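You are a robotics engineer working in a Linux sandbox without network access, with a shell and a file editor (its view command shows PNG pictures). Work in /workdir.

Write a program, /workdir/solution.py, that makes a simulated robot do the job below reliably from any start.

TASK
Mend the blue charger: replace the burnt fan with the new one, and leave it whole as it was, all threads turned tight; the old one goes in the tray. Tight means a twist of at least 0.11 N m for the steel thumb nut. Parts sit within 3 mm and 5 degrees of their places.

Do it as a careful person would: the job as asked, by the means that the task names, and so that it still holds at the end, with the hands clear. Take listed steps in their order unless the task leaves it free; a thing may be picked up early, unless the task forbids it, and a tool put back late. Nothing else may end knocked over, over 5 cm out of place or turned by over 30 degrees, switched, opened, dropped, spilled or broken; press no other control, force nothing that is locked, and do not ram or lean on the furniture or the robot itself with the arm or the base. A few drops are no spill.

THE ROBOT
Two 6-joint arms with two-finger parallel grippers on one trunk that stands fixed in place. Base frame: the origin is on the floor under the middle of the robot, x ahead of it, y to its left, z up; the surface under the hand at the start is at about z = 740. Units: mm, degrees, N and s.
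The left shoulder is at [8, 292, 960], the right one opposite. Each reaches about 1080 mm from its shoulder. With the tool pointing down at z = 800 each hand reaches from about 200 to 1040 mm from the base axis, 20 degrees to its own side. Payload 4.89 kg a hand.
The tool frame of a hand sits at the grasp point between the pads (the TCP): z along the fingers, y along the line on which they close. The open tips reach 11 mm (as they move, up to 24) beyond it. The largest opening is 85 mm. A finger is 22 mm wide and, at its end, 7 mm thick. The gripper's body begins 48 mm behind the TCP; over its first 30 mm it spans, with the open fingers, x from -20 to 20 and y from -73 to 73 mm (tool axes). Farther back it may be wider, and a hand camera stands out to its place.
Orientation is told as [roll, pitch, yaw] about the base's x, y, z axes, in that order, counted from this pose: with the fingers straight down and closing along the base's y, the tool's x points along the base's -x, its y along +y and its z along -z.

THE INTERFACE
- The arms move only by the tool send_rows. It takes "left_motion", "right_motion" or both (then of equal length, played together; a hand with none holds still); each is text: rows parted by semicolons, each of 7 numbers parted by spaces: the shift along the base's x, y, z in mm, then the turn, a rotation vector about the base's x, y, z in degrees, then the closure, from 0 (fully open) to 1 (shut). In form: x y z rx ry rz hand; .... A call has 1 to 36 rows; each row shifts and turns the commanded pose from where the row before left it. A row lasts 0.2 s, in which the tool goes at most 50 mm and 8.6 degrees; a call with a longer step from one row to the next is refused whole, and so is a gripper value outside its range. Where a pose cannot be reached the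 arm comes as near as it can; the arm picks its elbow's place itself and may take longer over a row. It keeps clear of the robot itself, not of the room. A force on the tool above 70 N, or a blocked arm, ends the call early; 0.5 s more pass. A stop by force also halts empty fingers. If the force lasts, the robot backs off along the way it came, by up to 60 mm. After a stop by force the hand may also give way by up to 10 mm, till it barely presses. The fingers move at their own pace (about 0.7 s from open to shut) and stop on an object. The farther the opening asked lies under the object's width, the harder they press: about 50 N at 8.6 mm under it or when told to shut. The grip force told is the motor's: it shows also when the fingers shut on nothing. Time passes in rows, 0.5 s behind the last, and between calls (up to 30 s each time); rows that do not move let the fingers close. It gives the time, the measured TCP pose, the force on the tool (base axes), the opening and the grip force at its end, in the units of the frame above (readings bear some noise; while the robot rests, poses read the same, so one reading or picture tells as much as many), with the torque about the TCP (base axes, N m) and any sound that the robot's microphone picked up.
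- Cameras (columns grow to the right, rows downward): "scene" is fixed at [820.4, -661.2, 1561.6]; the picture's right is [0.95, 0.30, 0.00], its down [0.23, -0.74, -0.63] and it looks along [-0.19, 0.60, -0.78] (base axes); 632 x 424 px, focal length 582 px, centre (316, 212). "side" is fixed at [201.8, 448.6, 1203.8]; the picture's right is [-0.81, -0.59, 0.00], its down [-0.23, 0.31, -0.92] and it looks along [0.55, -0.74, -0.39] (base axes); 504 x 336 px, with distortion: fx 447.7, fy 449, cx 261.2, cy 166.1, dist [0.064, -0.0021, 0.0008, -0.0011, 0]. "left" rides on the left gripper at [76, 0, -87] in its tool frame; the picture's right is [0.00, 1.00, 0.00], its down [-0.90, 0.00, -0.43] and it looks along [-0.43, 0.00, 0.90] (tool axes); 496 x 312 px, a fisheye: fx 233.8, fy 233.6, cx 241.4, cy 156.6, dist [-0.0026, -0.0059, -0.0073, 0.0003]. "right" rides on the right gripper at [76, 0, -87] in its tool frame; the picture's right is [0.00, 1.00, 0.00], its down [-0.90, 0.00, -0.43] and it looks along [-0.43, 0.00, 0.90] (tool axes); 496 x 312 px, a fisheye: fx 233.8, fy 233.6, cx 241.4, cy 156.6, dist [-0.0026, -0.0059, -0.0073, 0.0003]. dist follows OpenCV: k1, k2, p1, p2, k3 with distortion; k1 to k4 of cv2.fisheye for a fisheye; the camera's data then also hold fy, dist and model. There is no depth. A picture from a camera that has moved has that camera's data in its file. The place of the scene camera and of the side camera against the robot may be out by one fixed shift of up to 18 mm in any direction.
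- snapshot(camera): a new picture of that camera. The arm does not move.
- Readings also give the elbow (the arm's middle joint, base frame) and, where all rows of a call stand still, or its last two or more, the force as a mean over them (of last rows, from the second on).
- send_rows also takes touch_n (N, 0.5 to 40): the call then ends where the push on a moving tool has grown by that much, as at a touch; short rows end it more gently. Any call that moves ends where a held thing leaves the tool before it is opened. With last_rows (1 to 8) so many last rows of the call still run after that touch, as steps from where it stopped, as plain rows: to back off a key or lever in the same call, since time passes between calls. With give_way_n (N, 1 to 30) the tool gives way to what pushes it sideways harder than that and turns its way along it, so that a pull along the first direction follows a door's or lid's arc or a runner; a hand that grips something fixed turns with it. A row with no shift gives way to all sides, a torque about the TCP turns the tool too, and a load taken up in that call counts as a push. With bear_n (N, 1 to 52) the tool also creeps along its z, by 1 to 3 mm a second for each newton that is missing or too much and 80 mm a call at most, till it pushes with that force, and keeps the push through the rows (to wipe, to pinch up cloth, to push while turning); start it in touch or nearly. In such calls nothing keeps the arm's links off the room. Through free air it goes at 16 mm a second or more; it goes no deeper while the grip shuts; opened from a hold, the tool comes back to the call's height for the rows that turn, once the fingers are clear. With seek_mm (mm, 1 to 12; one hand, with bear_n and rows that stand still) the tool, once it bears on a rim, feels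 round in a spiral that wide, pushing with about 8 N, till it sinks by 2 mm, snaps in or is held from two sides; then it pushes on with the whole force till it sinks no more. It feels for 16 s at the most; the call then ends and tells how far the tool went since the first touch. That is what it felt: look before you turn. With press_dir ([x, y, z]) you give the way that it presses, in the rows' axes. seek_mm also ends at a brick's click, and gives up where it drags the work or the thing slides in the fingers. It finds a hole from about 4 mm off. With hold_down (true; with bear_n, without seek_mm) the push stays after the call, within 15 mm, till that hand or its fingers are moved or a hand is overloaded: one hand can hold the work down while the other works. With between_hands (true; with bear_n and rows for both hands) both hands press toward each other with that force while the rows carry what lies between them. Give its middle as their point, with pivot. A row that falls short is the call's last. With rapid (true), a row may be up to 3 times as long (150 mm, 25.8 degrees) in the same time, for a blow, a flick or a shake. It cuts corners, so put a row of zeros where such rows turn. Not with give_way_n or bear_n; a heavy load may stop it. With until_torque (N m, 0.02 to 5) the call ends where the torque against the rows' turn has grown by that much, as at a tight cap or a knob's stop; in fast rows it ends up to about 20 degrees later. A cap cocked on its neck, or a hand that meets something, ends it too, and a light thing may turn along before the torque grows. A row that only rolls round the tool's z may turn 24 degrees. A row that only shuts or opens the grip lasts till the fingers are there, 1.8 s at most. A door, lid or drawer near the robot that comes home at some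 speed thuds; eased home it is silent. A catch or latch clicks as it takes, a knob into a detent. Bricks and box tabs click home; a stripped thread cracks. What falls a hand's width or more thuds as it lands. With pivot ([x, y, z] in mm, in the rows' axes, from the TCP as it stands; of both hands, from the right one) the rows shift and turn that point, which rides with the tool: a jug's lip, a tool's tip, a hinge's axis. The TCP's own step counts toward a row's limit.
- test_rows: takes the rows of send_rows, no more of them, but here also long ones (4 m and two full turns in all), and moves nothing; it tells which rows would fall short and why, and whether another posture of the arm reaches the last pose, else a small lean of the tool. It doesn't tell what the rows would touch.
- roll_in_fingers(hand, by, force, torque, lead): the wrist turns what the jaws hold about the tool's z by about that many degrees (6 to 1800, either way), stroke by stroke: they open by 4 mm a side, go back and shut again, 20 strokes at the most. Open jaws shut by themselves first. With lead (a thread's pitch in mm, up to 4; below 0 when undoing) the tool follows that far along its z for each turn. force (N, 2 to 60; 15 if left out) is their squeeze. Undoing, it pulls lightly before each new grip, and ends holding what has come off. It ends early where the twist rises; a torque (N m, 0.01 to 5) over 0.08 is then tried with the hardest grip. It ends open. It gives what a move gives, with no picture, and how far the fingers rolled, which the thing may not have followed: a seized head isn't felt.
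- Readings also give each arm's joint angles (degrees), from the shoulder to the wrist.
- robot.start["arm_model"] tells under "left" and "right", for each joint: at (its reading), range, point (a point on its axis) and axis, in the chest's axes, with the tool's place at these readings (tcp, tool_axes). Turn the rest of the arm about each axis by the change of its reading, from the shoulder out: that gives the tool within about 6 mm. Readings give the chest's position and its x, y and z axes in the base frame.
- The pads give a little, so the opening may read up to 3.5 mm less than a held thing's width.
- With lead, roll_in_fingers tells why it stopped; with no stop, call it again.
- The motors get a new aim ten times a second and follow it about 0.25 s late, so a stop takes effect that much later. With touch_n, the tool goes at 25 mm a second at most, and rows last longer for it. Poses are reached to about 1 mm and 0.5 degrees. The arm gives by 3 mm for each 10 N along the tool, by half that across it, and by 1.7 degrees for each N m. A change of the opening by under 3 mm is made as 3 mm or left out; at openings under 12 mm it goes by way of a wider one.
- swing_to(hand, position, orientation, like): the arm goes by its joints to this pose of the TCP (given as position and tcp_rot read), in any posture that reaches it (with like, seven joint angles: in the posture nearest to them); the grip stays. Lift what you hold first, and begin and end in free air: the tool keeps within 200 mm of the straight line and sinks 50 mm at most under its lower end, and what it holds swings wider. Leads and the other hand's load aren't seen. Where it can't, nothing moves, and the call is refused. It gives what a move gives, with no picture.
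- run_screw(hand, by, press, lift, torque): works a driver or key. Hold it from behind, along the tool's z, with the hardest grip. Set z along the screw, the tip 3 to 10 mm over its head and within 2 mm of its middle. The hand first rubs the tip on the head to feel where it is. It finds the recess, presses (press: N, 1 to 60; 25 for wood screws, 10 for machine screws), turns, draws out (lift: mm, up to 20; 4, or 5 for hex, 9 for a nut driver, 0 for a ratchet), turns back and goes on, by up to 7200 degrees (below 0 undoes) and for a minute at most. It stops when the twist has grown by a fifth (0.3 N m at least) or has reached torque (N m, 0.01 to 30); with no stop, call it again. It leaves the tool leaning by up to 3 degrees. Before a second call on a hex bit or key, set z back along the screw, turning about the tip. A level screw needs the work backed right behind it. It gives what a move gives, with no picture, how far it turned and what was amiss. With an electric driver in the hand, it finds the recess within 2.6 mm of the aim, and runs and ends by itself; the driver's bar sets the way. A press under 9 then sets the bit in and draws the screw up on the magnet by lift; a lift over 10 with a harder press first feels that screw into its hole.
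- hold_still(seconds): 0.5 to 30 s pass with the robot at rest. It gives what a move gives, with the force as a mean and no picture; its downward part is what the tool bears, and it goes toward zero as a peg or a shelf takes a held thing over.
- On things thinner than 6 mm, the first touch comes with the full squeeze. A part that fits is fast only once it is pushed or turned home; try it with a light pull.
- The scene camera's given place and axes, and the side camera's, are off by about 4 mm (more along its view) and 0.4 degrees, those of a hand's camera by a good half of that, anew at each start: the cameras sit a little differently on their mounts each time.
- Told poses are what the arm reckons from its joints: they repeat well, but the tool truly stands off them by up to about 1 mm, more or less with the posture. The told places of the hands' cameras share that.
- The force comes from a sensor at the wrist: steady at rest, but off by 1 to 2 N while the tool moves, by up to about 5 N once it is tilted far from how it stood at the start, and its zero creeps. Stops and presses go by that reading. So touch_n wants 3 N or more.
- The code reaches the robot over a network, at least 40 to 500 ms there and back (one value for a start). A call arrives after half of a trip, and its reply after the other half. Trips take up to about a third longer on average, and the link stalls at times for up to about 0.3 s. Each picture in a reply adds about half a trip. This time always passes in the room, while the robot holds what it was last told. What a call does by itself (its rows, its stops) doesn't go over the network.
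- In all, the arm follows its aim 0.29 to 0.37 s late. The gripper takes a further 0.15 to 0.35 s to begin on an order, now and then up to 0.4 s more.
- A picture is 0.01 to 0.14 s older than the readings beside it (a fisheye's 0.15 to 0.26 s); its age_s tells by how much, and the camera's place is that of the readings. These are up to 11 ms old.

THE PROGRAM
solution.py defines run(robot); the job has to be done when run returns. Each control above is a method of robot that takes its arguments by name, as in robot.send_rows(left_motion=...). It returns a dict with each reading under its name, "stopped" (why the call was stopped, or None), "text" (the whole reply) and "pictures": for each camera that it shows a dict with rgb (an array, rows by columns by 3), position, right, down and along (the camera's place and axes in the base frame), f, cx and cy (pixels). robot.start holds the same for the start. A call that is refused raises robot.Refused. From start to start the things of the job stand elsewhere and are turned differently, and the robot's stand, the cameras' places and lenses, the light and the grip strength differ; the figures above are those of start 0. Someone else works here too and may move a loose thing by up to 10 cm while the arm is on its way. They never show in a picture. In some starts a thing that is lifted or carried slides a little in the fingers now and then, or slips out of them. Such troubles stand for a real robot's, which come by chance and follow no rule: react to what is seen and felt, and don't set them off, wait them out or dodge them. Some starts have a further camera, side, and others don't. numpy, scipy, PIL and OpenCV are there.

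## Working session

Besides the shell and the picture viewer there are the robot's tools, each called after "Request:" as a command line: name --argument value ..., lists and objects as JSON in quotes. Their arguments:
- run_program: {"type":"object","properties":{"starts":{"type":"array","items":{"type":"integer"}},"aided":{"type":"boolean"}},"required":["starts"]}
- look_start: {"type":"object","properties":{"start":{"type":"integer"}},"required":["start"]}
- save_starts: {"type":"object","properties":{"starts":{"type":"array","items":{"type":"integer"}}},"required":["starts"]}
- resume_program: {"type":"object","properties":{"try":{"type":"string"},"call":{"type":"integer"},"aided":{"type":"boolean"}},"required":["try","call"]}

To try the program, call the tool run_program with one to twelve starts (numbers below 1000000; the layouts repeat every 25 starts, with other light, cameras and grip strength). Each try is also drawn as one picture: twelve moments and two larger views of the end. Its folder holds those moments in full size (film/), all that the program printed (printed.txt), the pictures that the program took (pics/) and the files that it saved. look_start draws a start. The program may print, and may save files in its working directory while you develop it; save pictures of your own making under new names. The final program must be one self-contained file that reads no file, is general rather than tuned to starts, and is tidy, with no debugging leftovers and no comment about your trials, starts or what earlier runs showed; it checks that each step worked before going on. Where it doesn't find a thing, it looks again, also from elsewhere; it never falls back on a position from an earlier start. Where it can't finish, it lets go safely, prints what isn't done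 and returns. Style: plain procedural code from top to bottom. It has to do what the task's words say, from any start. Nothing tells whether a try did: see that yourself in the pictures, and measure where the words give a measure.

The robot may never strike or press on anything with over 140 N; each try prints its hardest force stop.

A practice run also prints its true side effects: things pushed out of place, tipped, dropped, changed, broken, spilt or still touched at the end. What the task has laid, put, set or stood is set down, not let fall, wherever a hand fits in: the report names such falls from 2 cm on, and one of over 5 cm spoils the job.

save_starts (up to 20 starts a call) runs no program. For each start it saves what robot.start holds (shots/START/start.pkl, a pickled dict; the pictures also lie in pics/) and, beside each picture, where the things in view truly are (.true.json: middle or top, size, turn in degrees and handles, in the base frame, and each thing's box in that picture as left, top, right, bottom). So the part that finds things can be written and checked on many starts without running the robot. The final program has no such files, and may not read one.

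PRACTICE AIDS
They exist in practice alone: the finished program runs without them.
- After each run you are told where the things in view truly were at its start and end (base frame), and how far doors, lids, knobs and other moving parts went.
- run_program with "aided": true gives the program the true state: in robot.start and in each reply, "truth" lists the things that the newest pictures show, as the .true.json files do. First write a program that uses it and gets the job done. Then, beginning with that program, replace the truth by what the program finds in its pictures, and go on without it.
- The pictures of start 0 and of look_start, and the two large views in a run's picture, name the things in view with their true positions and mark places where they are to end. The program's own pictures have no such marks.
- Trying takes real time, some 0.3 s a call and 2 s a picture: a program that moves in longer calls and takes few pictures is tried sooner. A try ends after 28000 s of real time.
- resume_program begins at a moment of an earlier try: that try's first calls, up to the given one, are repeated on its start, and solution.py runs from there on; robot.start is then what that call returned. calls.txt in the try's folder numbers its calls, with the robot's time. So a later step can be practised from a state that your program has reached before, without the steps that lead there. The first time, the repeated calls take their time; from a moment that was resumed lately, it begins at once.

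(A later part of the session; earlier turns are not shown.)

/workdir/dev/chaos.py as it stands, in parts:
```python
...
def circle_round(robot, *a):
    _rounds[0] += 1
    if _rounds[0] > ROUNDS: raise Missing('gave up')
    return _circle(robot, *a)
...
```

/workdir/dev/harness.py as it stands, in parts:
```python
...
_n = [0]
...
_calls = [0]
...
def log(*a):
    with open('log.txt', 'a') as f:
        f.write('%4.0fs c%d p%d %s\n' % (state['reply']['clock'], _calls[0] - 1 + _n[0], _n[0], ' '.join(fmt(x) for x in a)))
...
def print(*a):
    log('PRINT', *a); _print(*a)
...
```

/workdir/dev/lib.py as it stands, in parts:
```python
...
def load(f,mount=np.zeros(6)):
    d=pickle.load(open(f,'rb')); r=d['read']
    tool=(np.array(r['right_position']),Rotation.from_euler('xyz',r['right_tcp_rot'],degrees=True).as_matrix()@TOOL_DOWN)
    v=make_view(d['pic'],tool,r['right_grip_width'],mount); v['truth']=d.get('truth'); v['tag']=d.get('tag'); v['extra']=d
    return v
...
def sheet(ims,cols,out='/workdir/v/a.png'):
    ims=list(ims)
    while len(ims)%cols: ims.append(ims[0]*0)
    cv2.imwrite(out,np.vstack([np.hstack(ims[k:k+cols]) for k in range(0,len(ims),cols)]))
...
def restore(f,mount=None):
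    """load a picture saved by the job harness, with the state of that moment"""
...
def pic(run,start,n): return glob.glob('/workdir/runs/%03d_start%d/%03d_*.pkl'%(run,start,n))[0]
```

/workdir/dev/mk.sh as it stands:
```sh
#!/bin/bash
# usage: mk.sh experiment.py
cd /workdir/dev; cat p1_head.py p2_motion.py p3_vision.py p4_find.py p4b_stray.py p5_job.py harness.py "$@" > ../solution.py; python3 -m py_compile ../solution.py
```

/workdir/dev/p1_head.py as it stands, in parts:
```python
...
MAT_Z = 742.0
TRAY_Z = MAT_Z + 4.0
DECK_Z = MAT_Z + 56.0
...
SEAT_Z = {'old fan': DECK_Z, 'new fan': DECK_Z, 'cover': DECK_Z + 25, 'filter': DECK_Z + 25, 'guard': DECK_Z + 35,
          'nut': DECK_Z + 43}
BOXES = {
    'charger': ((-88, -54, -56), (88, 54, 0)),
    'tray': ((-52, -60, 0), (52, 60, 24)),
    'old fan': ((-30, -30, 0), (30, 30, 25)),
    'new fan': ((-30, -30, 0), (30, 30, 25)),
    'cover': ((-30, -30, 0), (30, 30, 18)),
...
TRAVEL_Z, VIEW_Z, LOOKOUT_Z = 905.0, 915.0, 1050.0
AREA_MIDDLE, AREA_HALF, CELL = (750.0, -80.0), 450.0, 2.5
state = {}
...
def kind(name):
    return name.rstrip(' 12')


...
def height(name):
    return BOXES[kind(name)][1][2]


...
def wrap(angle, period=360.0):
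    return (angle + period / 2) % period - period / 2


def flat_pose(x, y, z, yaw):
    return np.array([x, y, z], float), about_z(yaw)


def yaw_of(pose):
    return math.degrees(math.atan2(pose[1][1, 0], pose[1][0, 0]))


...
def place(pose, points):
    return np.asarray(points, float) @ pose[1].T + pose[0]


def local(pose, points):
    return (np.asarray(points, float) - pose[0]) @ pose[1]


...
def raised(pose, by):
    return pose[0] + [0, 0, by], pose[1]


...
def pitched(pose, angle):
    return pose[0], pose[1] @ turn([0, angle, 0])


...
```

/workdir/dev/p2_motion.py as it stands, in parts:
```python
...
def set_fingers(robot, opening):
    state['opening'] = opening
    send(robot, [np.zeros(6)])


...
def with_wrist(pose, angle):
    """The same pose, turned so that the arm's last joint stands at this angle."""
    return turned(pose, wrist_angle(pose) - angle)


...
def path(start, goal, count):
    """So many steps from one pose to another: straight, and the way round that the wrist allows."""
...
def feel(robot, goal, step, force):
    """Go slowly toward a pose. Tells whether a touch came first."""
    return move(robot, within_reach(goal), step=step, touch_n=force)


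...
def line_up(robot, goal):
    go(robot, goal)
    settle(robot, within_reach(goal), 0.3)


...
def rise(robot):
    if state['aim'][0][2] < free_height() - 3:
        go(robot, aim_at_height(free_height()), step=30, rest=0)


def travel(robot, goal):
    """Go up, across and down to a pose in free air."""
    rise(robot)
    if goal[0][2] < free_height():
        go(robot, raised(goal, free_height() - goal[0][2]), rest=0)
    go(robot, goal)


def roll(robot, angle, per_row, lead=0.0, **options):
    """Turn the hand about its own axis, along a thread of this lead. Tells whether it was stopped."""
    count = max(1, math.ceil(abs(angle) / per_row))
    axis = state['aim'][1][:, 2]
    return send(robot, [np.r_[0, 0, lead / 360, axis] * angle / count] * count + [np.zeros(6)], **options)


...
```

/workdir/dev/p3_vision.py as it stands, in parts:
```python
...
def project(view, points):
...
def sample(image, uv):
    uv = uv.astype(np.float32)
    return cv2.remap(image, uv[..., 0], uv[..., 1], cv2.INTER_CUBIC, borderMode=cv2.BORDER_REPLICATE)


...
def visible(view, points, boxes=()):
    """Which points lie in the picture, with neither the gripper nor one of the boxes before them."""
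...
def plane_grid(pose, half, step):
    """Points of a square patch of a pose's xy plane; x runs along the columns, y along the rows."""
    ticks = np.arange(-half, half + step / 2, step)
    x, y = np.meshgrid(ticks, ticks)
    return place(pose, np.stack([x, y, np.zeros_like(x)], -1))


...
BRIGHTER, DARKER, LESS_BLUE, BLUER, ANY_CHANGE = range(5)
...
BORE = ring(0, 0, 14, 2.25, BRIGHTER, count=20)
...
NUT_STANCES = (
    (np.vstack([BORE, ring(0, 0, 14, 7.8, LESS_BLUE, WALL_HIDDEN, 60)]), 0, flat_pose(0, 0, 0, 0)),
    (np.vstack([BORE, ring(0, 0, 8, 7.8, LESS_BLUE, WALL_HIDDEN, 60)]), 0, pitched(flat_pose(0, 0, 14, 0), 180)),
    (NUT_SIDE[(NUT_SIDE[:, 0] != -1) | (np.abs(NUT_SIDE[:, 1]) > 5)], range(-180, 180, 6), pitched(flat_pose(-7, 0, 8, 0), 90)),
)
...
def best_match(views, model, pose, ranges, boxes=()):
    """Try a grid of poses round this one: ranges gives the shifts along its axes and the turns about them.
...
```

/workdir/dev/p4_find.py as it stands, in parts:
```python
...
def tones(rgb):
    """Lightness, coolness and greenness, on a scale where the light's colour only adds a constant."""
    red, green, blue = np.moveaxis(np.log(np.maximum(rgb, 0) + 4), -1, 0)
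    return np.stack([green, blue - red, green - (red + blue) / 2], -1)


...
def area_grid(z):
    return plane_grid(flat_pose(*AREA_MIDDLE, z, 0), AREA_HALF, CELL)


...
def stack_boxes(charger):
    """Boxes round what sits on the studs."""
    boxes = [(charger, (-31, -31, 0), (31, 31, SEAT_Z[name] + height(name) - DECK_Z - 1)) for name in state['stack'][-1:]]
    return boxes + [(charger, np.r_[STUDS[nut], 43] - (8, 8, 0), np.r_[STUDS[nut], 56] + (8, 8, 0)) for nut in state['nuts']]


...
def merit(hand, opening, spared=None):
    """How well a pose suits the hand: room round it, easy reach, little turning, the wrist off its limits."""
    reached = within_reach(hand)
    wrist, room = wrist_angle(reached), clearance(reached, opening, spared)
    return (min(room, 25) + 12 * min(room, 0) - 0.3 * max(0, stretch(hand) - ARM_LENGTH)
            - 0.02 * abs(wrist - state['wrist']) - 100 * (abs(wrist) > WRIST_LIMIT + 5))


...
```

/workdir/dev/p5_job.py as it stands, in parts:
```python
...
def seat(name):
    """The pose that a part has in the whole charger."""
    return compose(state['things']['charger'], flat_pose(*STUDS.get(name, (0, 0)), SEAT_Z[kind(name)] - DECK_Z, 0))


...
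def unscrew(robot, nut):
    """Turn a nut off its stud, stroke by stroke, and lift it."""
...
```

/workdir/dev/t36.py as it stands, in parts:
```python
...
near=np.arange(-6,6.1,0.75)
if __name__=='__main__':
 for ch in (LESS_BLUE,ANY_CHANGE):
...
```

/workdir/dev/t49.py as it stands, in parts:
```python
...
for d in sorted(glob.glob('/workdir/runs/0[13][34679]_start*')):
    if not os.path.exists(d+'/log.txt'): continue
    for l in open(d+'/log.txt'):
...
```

```bash
cd /workdir/dev; cat > e12.py <<'E'

import random
def nut_truth(robot):
    for cam in ('right', 'scene'):
        t = robot.snapshot(camera=cam).get('truth') or []
        _calls[0] += 1
        for x in (t['things'] if isinstance(t, dict) else t):
            if 'thumb nut' in x['name'] and math.dist(x['centre'][:2], seat('nut 2')[0][:2]) > 3:
                return x
def mend(robot):
    rng = random.Random(int(1000 * abs(state['mount'][0])))
    unscrew(robot, 'nut 1')
    ch = state['things']['charger']
    bare = area_grid(MAT_Z)[state['bare']]
    right, left = bare[:, 1].min(), bare[:, 1].max()
    spots = [('guard', place(ch, [0, -5, 43])), ('deck', place(ch, [55, 25, 0])), ('white', np.array([700, right - 110, 740])),
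             ('guard', place(ch, [8, -12, 43])), ('deck', place(ch, [-62, -8, 0])), ('tray', state['things']['tray'][0] + [0, 0, 4]),
             ('white', np.array([650, right - 90, 740])), ('deck', place(ch, [60, -30, 0])), ('guard', place(ch, [-25, -25, 50]))]
    state['astray'].add('nut 1')
    for tag, spot in spots:
        lean = rng.choice([0, 35, 45])
        hand = pitched(with_wrist(flat_pose(*spot[:2], spot[2] + 25 + rng.choice([10, 20]), 0), 90), lean)
        hand = hand[0] + np.r_[(spot - place(hand, [0, 0, -20]))[:2], 0], hand[1]
        travel(robot, hand)
        state['held'] = None
        set_fingers(robot, 30)
        robot.hold_still(seconds=2); _calls[0] += 1
        rise(robot)
        t = nut_truth(robot)
        if t is None or t['centre'][2] < 700:
            log('LOST', tag, t); return
        c = np.array(t['centre'])
        a = rng.uniform(0, 6.3)
        first = _n[0] + 1
        circle_round(robot, c + 60 * np.array([math.cos(a), math.sin(a), 0]), 0, VIEW_Z)
        second = _n[0] + 1
        circle_round(robot, c + [rng.uniform(-3, 3), rng.uniform(-3, 3), 0], 0, c[2] + 81)
        log('DATA', repr((tag, first, second, _n[0], t['centre'], t['yaw'], t['tilt'])))
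        t = nut_truth(robot) or t
        c = np.array(t['centre'])
        if math.dist(c[:2], seat('nut 1')[0][:2]) < 2: return
        for attempt in range(3):
            yaws = range(0, 360, 15) if t['tilt'] < 20 or t['tilt'] > 160 else [t['yaw'] + 90 * k for k in range(4)]
            hands = sorted((flat_pose(c[0], c[1], c[2] + 19, y) for y in yaws), key=lambda h: -merit(h, 28, 'tray'))
            set_fingers(robot, 28)
            travel(robot, raised(hands[attempt], 30))
            line_up(robot, raised(hands[attempt], 20))
            if not feel(robot, hands[attempt], 3, 5):
                set_fingers(robot, 0)
                if state['width'] > 5: break
            rise(robot)
        else:
            log('LOST grip'); return
        rise(robot)
E
./mk.sh e12.py
```

```text
(no output)
```

Request:
run_program --starts '[411,412,413,414]' --aided true

```text
start 411: the program ran to its end; ended at 345 s after 199 calls; force stops 0; side effects: none; picture: runs/040_start411/film.png
truly, at the start (base frame, mm): blue charger middle [849.0, -62.0, 795.0], turned -118.0 degrees; new fan middle [909.0, -224.0, 754.0], turned 82.0 degrees; white dust filter middle [849.0, -62.0, 828.0], turned -118.0 degrees; grey finger guard middle [849.0, -62.0, 837.0], turned -118.0 degrees; steel thumb nut middle [838.0, -28.0, 848.0], turned -118.0 degrees; steel thumb nut middle [859.0, -95.0, 848.0], turned -118.0 degrees; burnt fan middle [846.0, -66.0, 810.0], turned -118.0 degrees; tray top [860.0, 140.0, 746.0], turned -90.0 degrees; brown return box right front ear middle [757.0, 350.0, 741.0], turned to -0.0 degrees (shut 90.0, open 0.0); silver finned converter middle [844.0, 260.0, 752.0], turned 3.0 degrees; brown return box right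 side middle [826.0, 349.0, 741.0], turned to 0.0 degrees (shut 90.0, open 0.0); brown return box inner wall middle [713.0, 450.0, 741.0], turned to 0.0 degrees (shut 90.0, open 0.0); tray middle [860.0, 140.0, 754.0], turned -90.0 degrees; brown return box wall top middle [735.0, 450.0, 741.0], turned to -0.0 degrees (shut 90.0, open 0.0); brown return box front wall middle [758.0, 450.0, 741.0], turned to -0.0 degrees (shut 90.0, open 0.0); brown return box right back ear middle [893.0, 350.0, 741.0], turned to 0.0 degrees (shut 90.0, open 0.0)
truly, at the end (base frame, mm): blue charger middle [849.0, -62.0, 795.0], turned -118.0 degrees; new fan middle [909.0, -224.0, 754.0], turned 82.0 degrees; white dust filter middle [849.0, -62.0, 828.0], turned -118.0 degrees; grey finger guard middle [849.0, -62.0, 837.0], turned -118.0 degrees; steel thumb nut middle [838.0, -120.0, 806.0], turned -166.0 degrees; steel thumb nut middle [859.0, -95.0, 848.0], turned -118.0 degrees; burnt fan middle [846.0, -66.0, 810.0], turned -118.0 degrees; tray top [860.0, 140.0, 746.0], turned -90.0 degrees; tray middle [860.0, 140.0, 754.0], turned -90.0 degrees; fan leaflet middle [1208.0, -37.0, 874.0], turned -91.0 degrees; brown return box inner wall middle [713.0, 450.0, 741.0], turned to 0.0 degrees (shut 90.0, open 0.0); brown return box wall top middle [735.0, 450.0, 741.0], turned to -0.0 degrees (shut 90.0, open 0.0)
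truly, parts that move: brown return box right front ear turns from 90 (shut) to 0 (open) degrees: -0 at the start, -0 to -0 on the way, -0 at the end; brown return box right side turns from 90 (shut) to 0 (open) degrees: 0 at the start, 0 to 0 on the way, 0 at the end; brown return box inner wall turns from 90 (shut) to 0 (open) degrees: 0 at the start, 0 to 0 on the way, 0 at the end; brown return box wall top turns from 90 (shut) to 0 (open) degrees: -0 at the start, -0 to -0 on the way, -0 at the end; brown return box front wall turns from 90 (shut) to 0 (open) degrees: -0 at the start, -0 to -0 on the way, -0 at the end; brown return box right back ear turns from 90 (shut) to 0 (open) degrees: 0 at the start, 0 to 0 on the way, 0 at the end; brown return box right lid wing turns from 90 (shut) to 0 (open) degrees: 0 at the start, 0 to 0 on the way, 0 at the end
Done: the new fan is in, both nuts are tight and the burnt fan is in the tray.

start 412: the program ran to its end; ended at 827 s after 532 calls; force stops 0; side effects: fr scrap tipped; fr scrap was pushed out of place; picture: runs/040_start412/film.png
truly, at the start (base frame, mm): blue charger middle [823.0, -129.0, 795.0], turned -93.0 degrees; new fan middle [636.0, 14.0, 754.0], turned 82.0 degrees; white dust filter middle [823.0, -129.0, 828.0], turned -93.0 degrees; grey finger guard middle [823.0, -129.0, 837.0], turned -93.0 degrees; steel thumb nut middle [799.0, -103.0, 848.0], turned -93.0 degrees; steel thumb nut middle [846.0, -156.0, 848.0], turned -93.0 degrees; burnt fan middle [822.0, -134.0, 810.0], turned -93.0 degrees; tray top [759.0, 140.0, 746.0], turned -90.0 degrees; tray middle [759.0, 140.0, 754.0], turned -90.0 degrees; silver finned converter middle [744.0,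 261.0, 752.0], turned 3.0 degrees; brown return box right front ear middle [656.0, 350.0, 741.0], turned to -0.0 degrees (shut 90.0, open 0.0); brown return box right side middle [726.0, 350.0, 741.0], turned to 0.0 degrees (shut 90.0, open 0.0); brown return box inner wall middle [613.0, 450.0, 741.0], turned to 0.0 degrees (shut 90.0, open 0.0); brown return box wall top middle [635.0, 450.0, 741.0], turned to -0.0 degrees (shut 90.0, open 0.0); brown return box right back ear middle [793.0, 350.0, 741.0], turned to 0.0 degrees (shut 90.0, open 0.0)
truly, at the end (base frame, mm): blue charger middle [822.0, -129.0, 795.0], turned -93.0 degrees; new fan middle [636.0, 14.0, 754.0], turned 82.0 degrees; white dust filter middle [822.0, -129.0, 828.0], turned -93.0 degrees; grey finger guard middle [822.0, -129.0, 837.0], turned -93.0 degrees; steel thumb nut middle [771.0, -295.0, 750.0], turned 6.0 degrees; steel thumb nut middle [846.0, -155.0, 848.0], turned -90.0 degrees; burnt fan middle [822.0, -134.0, 810.0], turned -93.0 degrees; tray top [809.0, -258.0, 771.0], turned -90.0 degrees; tray middle [809.0, -263.0, 777.0], turned -90.0 degrees; fan leaflet middle [1048.0, -3.0, 874.0], turned -89.0 degrees; brown return box inner wall middle [613.0, 450.0, 741.0], turned to 0.0 degrees (shut 90.0, open 0.0); brown return box wall top middle [635.0, 450.0, 741.0], turned to -0.0 degrees (shut 90.0, open 0.0); brown return box front wall middle [657.0, 450.0, 741.0], turned to -0.0 degrees (shut 90.0, open 0.0); brown return box left front ear middle [656.0, 551.0, 741.0], turned to -0.0 degrees (shut 90.0, open 0.0); brown return box right front ear middle [656.0, 350.0, 741.0], turned to -0.0 degrees (shut 90.0, open 0.0); brown return box middle [726.0, 450.0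, 741.0], turned -90.0 degrees
truly, parts that move: brown return box right front ear turns from 90 (shut) to 0 (open) degrees: -0 at the start, -0 to -0 on the way, -0 at the end; brown return box right side turns from 90 (shut) to 0 (open) degrees: 0 at the start, 0 to 0 on the way, 0 at the end; brown return box inner wall turns from 90 (shut) to 0 (open) degrees: 0 at the start, 0 to 0 on the way, 0 at the end; brown return box wall top turns from 90 (shut) to 0 (open) degrees: -0 at the start, -0 to -0 on the way, -0 at the end; brown return box right back ear turns from 90 (shut) to 0 (open) degrees: 0 at the start, 0 to 0 on the way, 0 at the end; brown return box front wall turns from 90 (shut) to 0 (open) degrees: -0 at the start, -0 to -0 on the way, -0 at the end; brown return box left front ear turns from 90 (shut) to 0 (open) degrees: -0 at the start, -0 to -0 on the way, -0 at the end; brown return box left side turns from 90 (shut) to 0 (open) degrees: 0 at the start, 0 to 0 on the way, 0 at the end
Done: the new fan is in, both nuts are tight and the burnt fan is in the tray.

start 413: the program ran to its end; ended at 644 s after 404 calls; force stops 0; side effects: none; picture: runs/040_start413/film.png
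truly, at the start (base frame, mm): blue charger middle [681.0, -78.0, 795.0], turned -119.0 degrees; new fan middle [771.0, -275.0, 754.0], turned -112.0 degrees; white dust filter middle [681.0, -78.0, 828.0], turned -119.0 degrees; grey finger guard middle [681.0, -78.0, 837.0], turned -119.0 degrees; steel thumb nut middle [671.0, -44.0, 848.0], turned -119.0 degrees; steel thumb nut middle [691.0, -112.0, 848.0], turned -119.0 degrees; burnt fan middle [679.0, -82.0, 810.0], turned -119.0 degrees; tray top [710.0, 90.0, 746.0], turned -90.0 degrees; silver finned converter middle [694.0, 210.0, 752.0], turned 3.0 degrees; brown return box right front ear middle [607.0, 300.0, 741.0], turned to -0.0 degrees (shut 90.0, open 0.0); tray middle [710.0, 90.0, 754.0], turned -90.0 degrees; brown return box right side middle [676.0, 299.0, 741.0], turned to 0.0 degrees (shut 90.0, open 0.0); brown return box inner wall middle [563.0, 400.0, 741.0], turned to 0.0 degrees (shut 90.0, open 0.0); brown return box wall top middle [585.0, 400.0, 741.0], turned to -0.0 degrees (shut 90.0, open 0.0); brown return box front wall middle [608.0, 400.0, 741.0], turned to -0.0 degrees (shut 90.0, open 0.0); brown return box right back ear middle [743.0, 300.0, 741.0], turned to 0.0 degrees (shut 90.0, open 0.0)
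truly, at the end (base frame, mm): blue charger middle [679.0, -79.0, 795.0], turned -118.0 degrees; new fan middle [771.0, -275.0, 754.0], turned -112.0 degrees; white dust filter middle [679.0, -79.0, 828.0], turned -118.0 degrees; grey finger guard middle [679.0, -79.0, 837.0], turned -117.0 degrees; steel thumb nut middle [714.0, -482.0, 748.0], turned 111.0 degrees; steel thumb nut middle [690.0, -112.0, 848.0], turned -118.0 degrees; burnt fan middle [677.0, -83.0, 810.0], turned -118.0 degrees; tray top [709.0, 90.0, 746.0], turned -90.0 degrees; brown return box inner wall middle [563.0, 400.0, 741.0], turned to 0.0 degrees (shut 90.0, open 0.0); brown return box wall top middle [585.0, 400.0, 741.0], turned to -0.0 degrees (shut 90.0, open 0.0); brown return box left front ear middle [607.0, 500.0, 741.0], turned to -0.0 degrees (shut 90.0, open 0.0); brown return box front wall middle [608.0, 400.0, 741.0], turned to -0.0 degrees (shut 90.0, open 0.0); three-legged ferrite core middle [705.0, -755.0, 769.0], turned -87.0 degrees; brown return box left side middle [676.0, 501.0, 741.0], turned to 0.0 degrees (shut 90.0, open 0.0); brown return box right front ear middle [607.0, 300.0, 741.0], turned to -0.0 degrees (shut 90.0, open 0.0); brown return box middle [676.0, 400.0, 741.0], turned -90.0 degrees
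truly, parts that move: brown return box right front ear turns from 90 (shut) to 0 (open) degrees: -0 at the start, -0 to -0 on the way, -0 at the end; brown return box right side turns from 90 (shut) to 0 (open) degrees: 0 at the start, 0 to 0 on the way, 0 at the end; brown return box inner wall turns from 90 (shut) to 0 (open) degrees: 0 at the start, 0 to 0 on the way, 0 at the end; brown return box wall top turns from 90 (shut) to 0 (open) degrees: -0 at the start, -0 to -0 on the way, -0 at the end; brown return box front wall turns from 90 (shut) to 0 (open) degrees: -0 at the start, -0 to -0 on the way, -0 at the end; brown return box right back ear turns from 90 (shut) to 0 (open) degrees: 0 at the start, 0 to 0 on the way, 0 at the end; brown return box left front ear turns from 90 (shut) to 0 (open) degrees: -0 at the start, -0 to -0 on the way, -0 at the end; brown return box left side turns from 90 (shut) to 0 (open) degrees: 0 at the start, 0 to 0 on the way, 0 at the end
Stopped: the hand met something on its way. Not done: put the burnt fan in the tray, fit the new fan, put the filter back, put the guard back, screw the first nut tight, screw the second nut tight.

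start 414: the program ran to its end; ended at 824 s after 535 calls; force stops 0; side effects: none; picture: runs/040_start414/film.png
truly, at the start (base frame, mm): blue charger middle [680.0, -178.0, 795.0], turned -108.0 degrees; new fan middle [664.0, -338.0, 754.0], turned -68.0 degrees; white dust filter middle [680.0, -178.0, 828.0], turned -108.0 degrees; grey finger guard middle [680.0, -178.0, 837.0], turned -108.0 degrees; steel thumb nut middle [663.0, -147.0, 848.0], turned -108.0 degrees; steel thumb nut middle [696.0, -210.0, 848.0], turned -108.0 degrees; burnt fan middle [678.0, -183.0, 810.0], turned -108.0 degrees; tray top [710.0, 40.0, 746.0], turned -90.0 degrees; silver finned converter middle [694.0, 160.0, 752.0], turned 3.0 degrees; tray middle [710.0, 40.0, 754.0], turned -90.0 degrees; brown return box right front ear middle [607.0, 250.0, 741.0], turned to -0.0 degrees (shut 90.0, open 0.0); brown return box right side middle [676.0, 249.0, 741.0], turned to 0.0 degrees (shut 90.0, open 0.0); brown return box right back ear middle [743.0, 250.0, 741.0], turned to 0.0 degrees (shut 90.0, open 0.0); brown return box inner wall middle [563.0, 350.0, 741.0], turned to 0.0 degrees (shut 90.0, open 0.0); brown return box wall top middle [585.0, 350.0, 741.0], turned to -0.0 degrees (shut 90.0, open 0.0); brown return box front wall middle [608.0, 350.0, 741.0], turned to -0.0 degrees (shut 90.0, open 0.0)
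truly, at the end (base frame, mm): blue charger middle [680.0, -178.0, 795.0], turned -108.0 degrees; new fan middle [664.0, -338.0, 754.0], turned -68.0 degrees; white dust filter middle [680.0, -178.0, 828.0], turned -108.0 degrees; grey finger guard middle [680.0, -178.0, 837.0], turned -108.0 degrees; steel thumb nut middle [663.0, -147.0, 849.0], turned -22.0 degrees; steel thumb nut middle [696.0, -210.0, 848.0], turned -108.0 degrees; burnt fan middle [678.0, -183.0, 810.0], turned -108.0 degrees; tray top [709.0, 40.0, 746.0], turned -90.0 degrees; tray middle [709.0, 40.0, 754.0], turned -90.0 degrees; fan leaflet middle [949.0, -122.0, 874.0], turned -98.0 degrees; brown return box left front ear middle [607.0, 450.0, 741.0], turned to -0.0 degrees (shut 90.0, open 0.0); brown return box inner wall middle [563.0, 350.0, 741.0], turned to 0.0 degrees (shut 90.0, open 0.0); brown return box wall top middle [585.0, 350.0, 741.0], turned to -0.0 degrees (shut 90.0, open 0.0); brown return box front wall middle [608.0, 350.0, 741.0], turned to -0.0 degrees (shut 90.0, open 0.0); silver finned converter middle [694.0, 160.0, 752.0], turned 3.0 degrees; brown return box left side middle [676.0, 451.0, 741.0], turned to 0.0 degrees (shut 90.0, open 0.0)
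truly, parts that move: brown return box right front ear turns from 90 (shut) to 0 (open) degrees: -0 at the start, -0 to -0 on the way, -0 at the end; brown return box right side turns from 90 (shut) to 0 (open) degrees: 0 at the start, 0 to 0 on the way, 0 at the end; brown return box right back ear turns from 90 (shut) to 0 (open) degrees: 0 at the start, 0 to 0 on the way, 0 at the end; brown return box inner wall turns from 90 (shut) to 0 (open) degrees: 0 at the start, 0 to 0 on the way, 0 at the end; brown return box wall top turns from 90 (shut) to 0 (open) degrees: -0 at the start, -0 to -0 on the way, -0 at the end; brown return box front wall turns from 90 (shut) to 0 (open) degrees: -0 at the start, -0 to -0 on the way, -0 at the end; brown return box left front ear turns from 90 (shut) to 0 (open) degrees: -0 at the start, -0 to -0 on the way, -0 at the end; brown return box left side turns from 90 (shut) to 0 (open) degrees: 0 at the start, 0 to 0 on the way, 0 at the end
Done: the new fan is in, both nuts are tight and the burnt fan is in the tray.
```

```bash
cd /workdir/runs; grep -hE 'DATA|LOST|!!' 040_*/log.txt | cut -c1-150; cd ../dev; cat > t51.py <<'E'
from lib import *
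import re
def nutsets():
    out=[]
    for d in sorted(glob.glob('/workdir/runs/040_*')):
        s=int(d.split('start')[1])
        for l in open(d+'/log.txt'):
            if 'DATA' in l:
                tag,a,b,c,cen,yaw,tilt=eval(l.split('DATA')[1]); out.append((40,s,tag,range(a,b),range(b,c+1),np.array(cen),yaw,tilt))
    for r,s,a,cen,yaw,tilt in [(39,404,14,[771,-228,749],82,0),(39,404,34,[929,-291,749],158,180),(39,404,51,[659,-172,749],10,90),(39,404,68,[649,-99,749],33,0),(39,404,117,[788,-221,749],-122,180),(39,404,156,[653,-108,749],0,0),
        (39,409,54,[691,-67,749],0,0),(39,409,72,[691,-66,749],0,0),(38,319,43,[591,-230.5,750],0,90)]:
        out.append((r,s,'mat',range(a,a+8),range(a+8,a+16),np.array(cen,float),yaw,tilt))
    out.append((39,406,'deck',range(46,54),range(54,62),np.array([760,-98,805.]),0,0))
    out.append((38,319,'white',range(60,68),range(0),np.array([608,-414,747.]),0,90))
    return out
if __name__=='__main__':
    ims=[]
    for r,s,tag,A,B,c,yaw,tilt in nutsets():
        if not len(B): continue
        for n in (B[1],B[5]):
            v=restore(pic(r,s,n)); u=project(v,c)
            im=cv2.getRectSubPix((255*(v['rgb'][...,::-1]/255)**0.75).astype(np.uint8),(56,56),tuple(map(float,u)))
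            im=cv2.resize(im,None,fx=2.5,fy=2.5,interpolation=cv2.INTER_CUBIC); cv2.putText(im,'%d:%d t%d'%(s,B[0],tilt),(2,12),0,0.4,(0,0,255),1); ims.append(im)
    sheet(ims,12)
E
python3 t51.py
```

```text
 221s c116 p28 DATA ('guard', 13, 21, 28, [848.0, -69.0, 849.0], -159.0, 90)
 294s c168 p44 DATA ('deck', 29, 37, 44, [838.0, -120.0, 806.0], -166.0, 90)
 342s c197 p44 LOST grip
 214s c109 p28 DATA ('guard', 13, 21, 28, [833.0, -139.0, 849.0], 11.0, 90)
 293s c166 p44 DATA ('deck', 29, 37, 44, [846.0, -196.0, 805.0], -43.0, 180)
 372s c223 p60 DATA ('white', 45, 53, 60, [715.0, -340.0, 748.0], -8.0, 90)
 452s c280 p76 DATA ('guard', 61, 69, 76, [811.0, -137.0, 849.0], 11.0, 90)
 525s c332 p92 DATA ('deck', 77, 85, 92, [834.0, -64.0, 805.0], 158.0, 90)
 598s c384 p108 DATA ('tray', 93, 101, 108, [711.0, 165.0, 754.0], -175.0, 90)
 677s c436 p124 DATA ('white', 109, 117, 124, [652.0, -364.0, 752.0], 172.0, 90)
 767s c495 p140 DATA ('deck', 125, 133, 140, [782.0, -190.0, 814.0], -175.0, 100)
 824s c530 p140 LOST grip
 213s c107 p28 DATA ('guard', 13, 21, 28, [677.0, -75.0, 848.0], 122.0, 0)
 291s c163 p44 DATA ('deck', 29, 37, 44, [676.0, -139.0, 805.0], 169.0, 0)
 384s c226 p60 DATA ('white', 45, 53, 60, [683.0, -476.0, 747.0], 133.0, 180)
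 460s c278 p76 DATA ('guard', 61, 69, 76, [666.0, -79.0, 848.0], -146.0, 180)
 541s c335 p92 DATA ('deck', 77, 85, 92, [700.0, -14.0, 805.0], -90.0, 180)
 623s c392 p108 DATA ('tray', 93, 101, 108, [702.0, 106.0, 753.0], -14.0, 180)
 641s c402 p108 !! None stopped in row 12 (right hand): the held thing left the tool; the commanded pose is now the measured one [647.1, -426.0, 940.3
 212s c106 p28 DATA ('guard', 13, 21, 28, [677.0, -188.0, 849.0], -170.0, 90)
 292s c162 p44 DATA ('deck', 29, 37, 44, [687.0, -248.0, 805.0], -131.0, 180)
 366s c214 p60 DATA ('white', 45, 53, 60, [703.0, -489.0, 747.0], -95.0, 180)
 441s c266 p76 DATA ('guard', 61, 69, 76, [665.0, -177.0, 848.0], -4.0, 180)
 517s c320 p92 DATA ('deck', 77, 85, 92, [690.0, -113.0, 805.0], 64.0, 180)
 596s c375 p108 DATA ('tray', 93, 101, 108, [706.0, 41.0, 753.0], 166.0, 180)
 672s c427 p124 DATA ('white', 109, 117, 124, [654.0, -459.0, 747.0], -167.0, 180)
 747s c479 p140 DATA ('deck', 125, 133, 140, [632.0, -220.0, 805.0], -69.0, 180)
 821s c532 p156 DATA ('guard', 141, 149, 156, [663.0, -147.0, 849.0], -22.0, 180)
```

View /workdir/v/a.png

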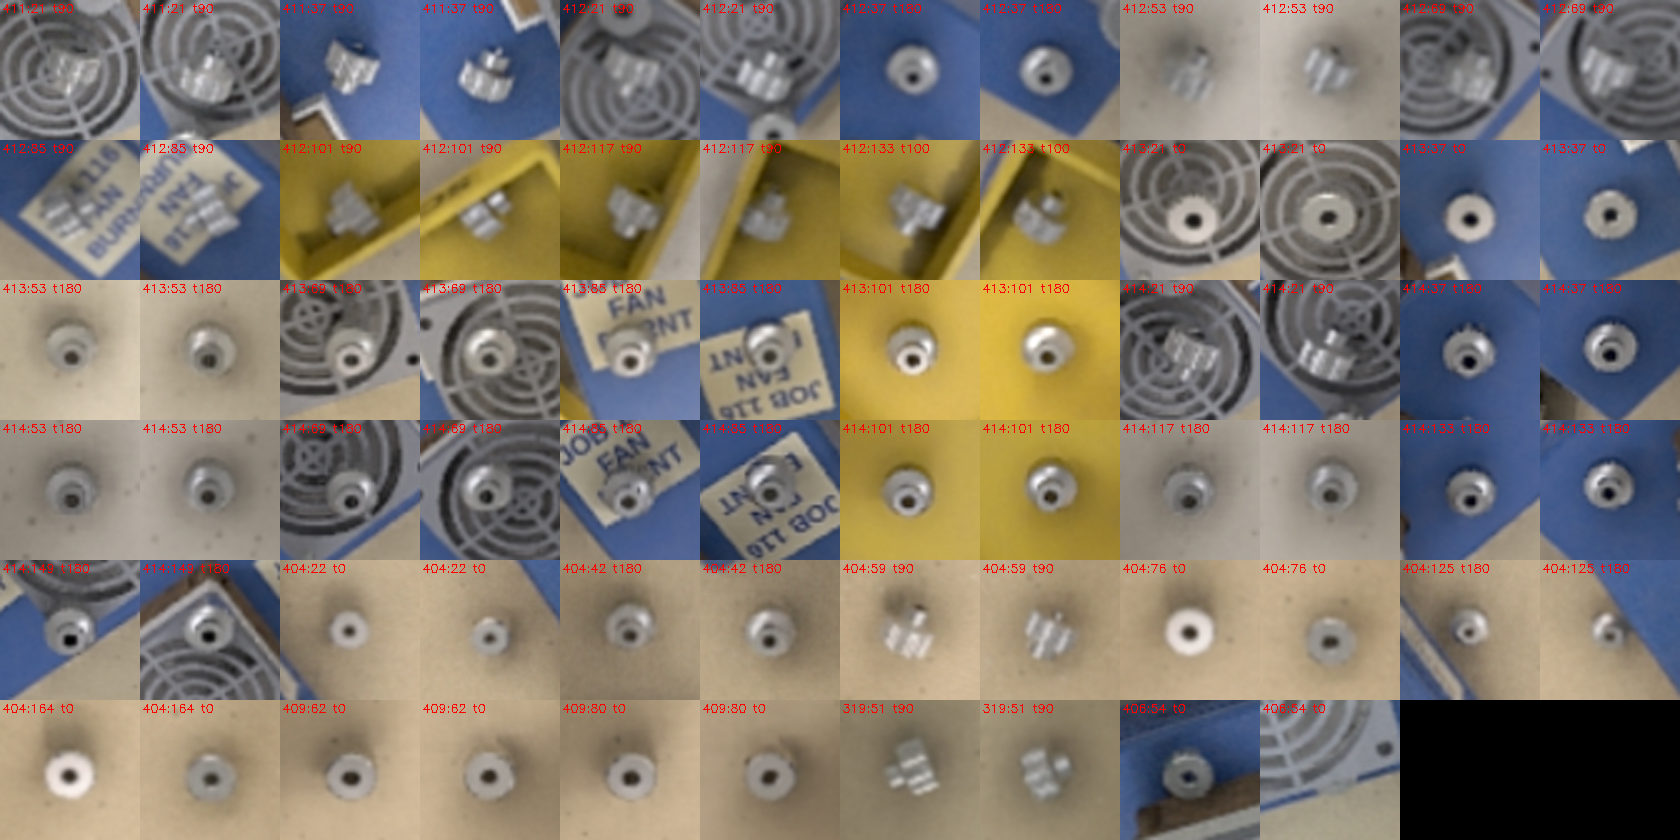

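```bash
cd /workdir/dev; cat > t52.py <<'E'
from lib import *
from t51 import nutsets
import time,sys
def ground(points):
    z=np.full(points.shape[:-1],MAT_Z)
    solids=[(state['things']['tray'],(-52,-60),(52,60),TRAY_Z),(state['things']['charger'],(-88,-54),(88,54),DECK_Z)]
    solids+=[(state['things']['charger'],(-30,-30),(30,30),SEAT_Z[n]+height(n)) for n in state['stack'][-1:]]
    for pose,low,high,top in solids:
        z[(np.abs(local(pose,points)[...,:2])<high).all(-1)]=top
    return z
def specks(views,middle,half=250,RI=4.5,RO=13,K=0.15,W=(0.6,1,2),U=1.0):
    points=plane_grid(flat_pose(*middle[:2],0,0),half,CELL); points[...,2]=ground(points)+8
    ch=state['things']['charger']
    boxes=[(ch,*BOXES['charger'])]+stack_boxes(ch)
    tot=0;cnt=0
    ang=np.arange(8)*math.pi/4; rays=np.stack([np.cos(ang),np.sin(ang)],1)
    for v in views:
        uv=project(v,points); scale=(v['focal'][0]/np.linalg.norm(points-v['pose'][0],axis=-1))[...,None]
        im=(tones(v['soft'])*W).astype(np.float32)
        inner,outer=(np.array([sample(im,uv+r*scale*ray) for ray in rays]) for r in (RI,RO))
        like=np.tanh(np.linalg.norm(inner-outer,axis=-1)/K).mean(0)-U*np.tanh(np.linalg.norm(outer-np.roll(outer,1,0),axis=-1)/K/2).mean(0)
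        seen=visible(v,points,boxes); tot=tot+like*seen; cnt=cnt+seen
    return points,tot/np.maximum(cnt,3)
def peaks(points,m,n=4):
    m=m.copy(); out=[]
    for _ in range(n):
        c=np.unravel_index(m.argmax(),m.shape); out.append((points[c],m[c])); m[np.linalg.norm((points-points[c])[...,:2],axis=-1)<20]=-1
    return out
if __name__=='__main__':
  kw=eval(sys.argv[1]) if len(sys.argv)>1 else {}
  for r,s,tag,A,B,c,yaw,tilt in nutsets():
    if s==412 and A[0]>100: continue
    vs=[restore(pic(r,s,n)) for n in A]; mid=np.mean([v['tool'][0] for v in vs],0); t=time.time()
    P,m=specks(vs,mid,**kw)
    for o,p in list(state['things'].items())+[(n,seat(n)) for n in state['nuts']]:
        if o not in state['astray'] and o not in ('charger','tray'): m[np.abs(local(p,P)[...,:2]).max(-1)<BOXES[kind(o)][1][0]+8]=-1
    d=np.linalg.norm((P-c)[...,:2],axis=-1); k=np.unravel_index(np.where(d<10,m,-1).argmax(),m.shape)
    fp=peaks(P,np.where(d<20,-1,m),3)
    print(s,A[0],'%-6s t%3d true %.2f off %.1f dz %.0f | false'%(tag,tilt,m[k],d[k],P[k][2]-c[2]),' '.join('%.2f(%d,%d,%d)'%(v,*p) for p,v in fp),'%.1fs'%(time.time()-t))
E
python3 t52.py
```

```text
411 13 guard  t 90 true 0.51 off 2.2 dz 0 | false 0.39(827,-95,806) 0.38(1044,-290,750) 0.37(1069,-287,750) 0.8s
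411 29 deck   t 90 true 0.69 off 3.8 dz 0 | false 0.39(879,0,806) 0.38(924,-290,750) 0.37(922,-20,806) 0.7s
412 13 guard  t 90 true 0.44 off 2.7 dz 0 | false 0.43(817,-169,806) 0.41(1100,-289,750) 0.39(825,-56,806) 0.8s
412 29 deck   t180 true 0.79 off 1.6 dz 1 | false 0.45(825,-60,806) 0.38(818,-167,806) 0.35(833,-292,750) 0.9s
412 45 white  t 90 true 0.64 off 2.9 dz 2 | false 0.38(815,-169,806) 0.35(967,-216,750) 0.35(700,-296,750) 0.9s
412 61 guard  t 90 true 0.43 off 4.0 dz 0 | false 0.43(817,-169,806) 0.41(1067,-289,750) 0.39(1032,-286,750) 0.9s
412 77 deck   t 90 true 0.34 off 6.6 dz 1 | false 0.52(962,109,750) 0.50(959,194,750) 0.48(794,244,750) 0.9s
412 93 tray   t 90 true 0.48 off 3.8 dz 0 | false 0.53(679,391,750) 0.37(679,411,750) 0.36(782,-36,750) 0.8s
413 13 guard  t  0 true 0.48 off 1.9 dz 1 | false 0.46(663,-113,806) 0.41(741,196,750) 0.39(711,-41,806) 0.7s
413 29 deck   t  0 true 0.70 off 0.6 dz 1 | false 0.50(946,73,750) 0.42(949,-336,750) 0.42(659,-109,806) 0.9s
413 45 white  t180 true 0.75 off 1.5 dz 3 | false 0.56(734,-675,750) 0.36(839,-242,750) 0.34(529,-320,750) 0.7s
413 61 guard  t180 true 0.37 off 2.6 dz 1 | false 0.56(948,69,750) 0.46(741,194,750) 0.36(686,-75,849) 0.7s
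413 77 deck   t180 true 0.38 off 3.6 dz 1 | false 0.40(742,218,750) 0.39(647,235,750) 0.38(722,190,750) 0.7s
413 93 tray   t180 true 0.78 off 1.6 dz 1 | false 0.45(743,204,750) 0.41(740,224,750) 0.38(720,189,750) 0.7s
414 13 guard  t 90 true 0.47 off 3.6 dz 0 | false 0.54(884,13,750) 0.42(669,-216,806) 0.39(899,-386,750) 0.7s
414 29 deck   t180 true 0.78 off 2.6 dz 1 | false 0.41(665,-215,806) 0.35(533,-390,750) 0.35(905,-233,750) 0.8s
414 45 white  t180 true 0.76 off 2.1 dz 3 | false 0.56(735,-721,750) 0.42(1002,-341,750) 0.37(835,-318,750) 0.9s
414 61 guard  t180 true 0.47 off 2.4 dz 1 | false 0.49(672,-214,806) 0.37(750,-382,750) 0.35(625,-384,750) 0.9s
414 77 deck   t180 true 0.36 off 6.5 dz 1 | false 0.51(882,3,750) 0.49(894,88,750) 0.47(744,156,750) 0.8s
414 93 tray   t180 true 0.79 off 1.7 dz 1 | false 0.55(632,292,750) 0.54(882,-4,750) 0.54(892,82,750) 0.8s
414 109 white  t180 true 0.74 off 0.8 dz 3 | false 0.62(734,-721,750) 0.33(692,-763,750) 0.33(524,-371,750) 0.7s
414 125 deck   t180 true 0.72 off 1.8 dz 1 | false 0.40(741,-124,806) 0.39(666,-214,806) 0.38(699,-109,806) 0.9s
414 141 guard  t180 true 0.41 off 1.1 dz 0 | false 0.42(741,147,750) 0.38(428,-240,750) 0.37(721,142,750) 0.9s
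404 14 mat    t  0 true 0.79 off 2.5 dz 1 | false 0.42(830,-437,750) 0.42(870,-437,750) 0.41(808,-437,750) 1.0s
404 34 mat    t180 true 0.81 off 1.6 dz 1 | false 0.42(1052,-440,750) 0.38(920,-440,750) 0.38(877,-440,750) 0.7s
404 51 mat    t 90 true 0.85 off 1.7 dz 1 | false 0.35(852,-200,849) 0.34(785,-130,806) 0.34(700,1,754) 0.7s
404 68 mat    t  0 true 0.85 off 2.0 dz 1 | false 0.42(772,89,750) 0.38(457,-258,750) 0.38(842,-158,849) 0.7s
404 117 mat    t180 true 0.55 off 2.1 dz 1 | false 0.41(872,-438,750) 0.41(835,-438,750) 0.41(740,-438,750) 0.7s
404 156 mat    t  0 true 0.86 off 2.4 dz 1 | false 0.39(769,79,750) 0.38(791,-130,806) 0.38(456,-257,750) 0.8s
409 54 mat    t  0 true 0.84 off 2.1 dz 1 | false 0.41(890,-236,750) 0.40(865,-236,750) 0.38(845,-236,750) 0.7s
409 72 mat    t  0 true 0.84 off 3.0 dz 1 | false 0.40(665,-11,750) 0.39(830,-236,750) 0.39(863,-236,750) 0.7s
319 43 mat    t 90 true 0.83 off 1.1 dz 0 | false 0.40(862,64,750) 0.39(637,-30,849) 0.38(637,-62,806) 0.7s
406 46 deck   t  0 true 0.29 off 4.2 dz 1 | false 0.58(977,25,750) 0.41(700,-112,806) 0.38(962,42,750) 0.7s
319 60 white  t 90 true 0.78 off 6.0 dz 3 | false 0.38(600,49,806) 0.36(623,-37,849) 0.36(735,-287,750) 0.7s
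```

```bash
cd /workdir/dev; cat > t53.py <<'E'
from t52 import *
import os
def sets():
    if os.path.exists('/tmp/nutsets.pkl'): return pickle.load(open('/tmp/nutsets.pkl','rb'))
    out=[]
    for r,s,tag,A,B,c,yaw,tilt in nutsets():
        if s==412 and A[0]>100 or not len(B): continue
        vs=[restore(pic(r,s,n)) for n in A]; P,m=specks(vs,c,20); d=np.linalg.norm((P-c)[...,:2],axis=-1); k=np.unravel_index(np.where(d<10,m,-1).argmax(),m.shape)
        out.append((r,s,tag,B,P[k],c,yaw,tilt))
    for a,g in [(68,(505,145)),(84,(507.5,-105)),(100,(510,-225))]: out.append((38,319,'none',range(a,a+8),np.r_[g,750.],np.r_[g,750.],0,-1))
    # false spots in close rings
    for s,a,loc in [(411,37,(37,0,8)),(412,37,(37,0,8)),(414,37,(37,0,8)),(412,21,(-10,-10,51)),(413,37,(0,0,51)),(414,37,(10,0,51)),(414,21,(-60,0,8)),(413,21,(-60,0,8)),(413,37,(-25,-25,51))]:
        restore(pic(40,s,a)); g=place(state['things']['charger'],loc); out.append((40,s,'none',range(a,a+8),g,g,0,-1))
    pickle.dump(out,open('/tmp/nutsets.pkl','wb')); return out
def anyc(model): 
    m=model.copy(); m[m[:,5]==LESS_BLUE,5]=ANY_CHANGE; return m
if __name__=='__main__':
  for r,s,tag,B,g,c,yaw,tilt in sets():
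    vs=[restore(pic(r,s,n)) for n in B]; ch=state['things']['charger']; boxes=[(ch,(-88,-54,-56),(88,54,-1))]+stack_boxes(ch)
    guess=flat_pose(g[0],g[1],g[2]-8,0); near=range(-6,7); t=time.time()
    f=[best_match(vs,anyc(model),guess,[near,near,0,0,0,yaws],boxes) for model,yaws,_ in NUT_STANCES]
    b=best_match(vs,BORE,guess,[near,near,(-2,0),0,0,0],boxes)
    print(s,B[0],'%-6s t%3d'%(tag,tilt),'bore %.2f'%b[1],' '.join('%.2f(%.1f)'%(sc,math.dist(p[0][:2],c[:2])) for p,sc in f),'yaw',wrap(yaw_of(f[2][0])-yaw).round() if tilt==90 else '','%.1fs'%(time.time()-t))
E
sed -i 's/wrap(yaw_of(f\[2\]\[0\])-yaw).round()/round(wrap(yaw_of(f[2][0])-yaw))/' t53.py; python3 t53.py
```

```text
411 21 guard  t 90 bore 0.59 0.57(6.0) 0.58(3.2) 0.71(0.5) yaw 87 1.1s
411 37 deck   t 90 bore 0.63 0.52(2.9) 0.55(2.9) 0.86(0.7) yaw 88 0.8s
412 21 guard  t 90 bore 0.53 0.54(8.5) 0.55(2.9) 0.72(1.6) yaw -89 0.9s
412 37 deck   t180 bore 1.00 0.80(1.1) 0.98(1.1) 0.85(1.1) yaw  0.9s
412 53 white  t 90 bore 0.33 0.24(5.3) 0.27(0.5) 0.47(1.8) yaw -4 1.0s
412 69 guard  t 90 bore 0.54 0.58(9.0) 0.53(1.8) 0.71(1.8) yaw 97 1.0s
412 85 deck   t 90 bore 0.57 0.52(3.0) 0.52(4.1) 0.67(5.1) yaw -128 0.8s
412 101 tray   t 90 bore 0.41 0.58(2.5) 0.58(1.6) 0.84(1.6) yaw -125 0.9s
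413 21 guard  t  0 bore 1.00 0.97(1.1) 0.76(0.5) 0.67(4.3) yaw  1.0s
413 37 deck   t  0 bore 1.00 0.99(0.0) 0.82(1.0) 0.75(1.4) yaw  0.9s
413 53 white  t180 bore 1.00 0.49(1.1) 0.65(0.5) 0.52(1.1) yaw  0.8s
413 69 guard  t180 bore 1.00 0.83(1.1) 0.95(0.5) 0.79(1.1) yaw  1.3s
413 85 deck   t180 bore 1.00 0.77(0.7) 0.87(1.6) 0.74(0.7) yaw  1.1s
413 101 tray   t180 bore 1.00 0.71(0.5) 0.98(1.1) 0.87(1.1) yaw  0.8s
414 21 guard  t 90 bore 0.58 0.63(9.9) 0.62(1.8) 0.74(1.5) yaw -142 0.8s
414 37 deck   t180 bore 1.00 0.74(1.5) 0.98(1.5) 0.86(0.5) yaw  0.9s
414 53 white  t180 bore 1.00 0.46(1.1) 0.66(1.1) 0.52(1.1) yaw  0.8s
414 69 guard  t180 bore 1.00 0.85(1.8) 0.95(0.5) 0.83(1.5) yaw  0.8s
414 85 deck   t180 bore 1.00 0.77(1.5) 0.88(1.8) 0.75(1.5) yaw  0.8s
414 101 tray   t180 bore 1.00 0.72(0.5) 0.98(1.5) 0.88(1.1) yaw  0.9s
414 117 white  t180 bore 1.00 0.49(1.0) 0.68(1.0) 0.54(1.0) yaw  0.8s
414 133 deck   t180 bore 1.00 0.73(1.4) 0.99(1.4) 0.87(1.4) yaw  0.9s
414 149 guard  t180 bore 1.00 0.79(0.0) 0.92(0.0) 0.80(1.0) yaw  0.9s
404 22 mat    t  0 bore 1.00 0.84(1.1) 0.79(1.1) 0.59(1.1) yaw  0.8s
404 42 mat    t180 bore 1.00 0.57(1.0) 0.82(1.0) 0.65(1.0) yaw  1.0s
404 59 mat    t 90 bore 0.43 0.35(1.0) 0.43(1.4) 0.63(1.0) yaw -10 0.9s
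404 76 mat    t  0 bore 1.00 0.85(2.1) 0.76(1.6) 0.57(1.6) yaw  1.1s
404 125 mat    t180 bore 0.97 0.62(0.5) 0.81(1.1) 0.68(1.5) yaw  0.7s
404 164 mat    t  0 bore 1.00 0.83(0.0) 0.77(0.0) 0.57(1.0) yaw  0.8s
409 62 mat    t  0 bore 1.00 0.83(1.0) 0.75(2.0) 0.56(1.4) yaw  0.9s
409 80 mat    t  0 bore 1.00 0.83(0.5) 0.76(0.5) 0.58(1.1) yaw  0.9s
319 51 mat    t 90 bore 0.47 0.36(0.0) 0.42(1.0) 0.67(2.0) yaw -24 1.0s
406 54 deck   t  0 bore 1.00 0.88(0.7) 0.73(0.7) 0.76(2.5) yaw  0.8s
319 68 none   t -1 bore 0.08 0.23(4.1) 0.23(4.5) 0.40(4.1) yaw  1.2s
319 84 none   t -1 bore 0.09 0.18(5.7) 0.21(4.5) 0.39(6.7) yaw  1.2s
319 100 none   t -1 bore 0.10 0.18(7.8) 0.22(7.8) 0.37(7.8) yaw  1.2s
411 37 none   t -1 bore 0.30 0.48(4.0) 0.52(2.2) 0.88(3.2) yaw  0.7s
412 37 none   t -1 bore 0.34 0.48(6.3) 0.54(1.0) 0.79(3.6) yaw  0.8s
414 37 none   t -1 bore 0.37 0.51(6.7) 0.55(1.0) 0.88(3.2) yaw  0.7s
412 21 none   t -1 bore 0.33 0.49(6.7) 0.52(6.3) 0.68(6.1) yaw  1.3s
413 37 none   t -1 bore 0.63 0.69(6.1) 0.68(6.1) 0.76(1.4) yaw  0.9s
414 37 none   t -1 bore 0.42 0.60(8.5) 0.57(8.5) 0.77(7.2) yaw  0.7s
414 21 none   t -1 bore 0.24 0.49(6.7) 0.48(3.2) 0.68(6.7) yaw  0.9s
413 21 none   t -1 bore 0.27 0.46(4.1) 0.45(3.2) 0.64(5.0) yaw  0.8s
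413 37 none   t -1 bore 0.21 0.27(3.2) 0.34(6.4) 0.60(5.8) yaw  0.7s
```

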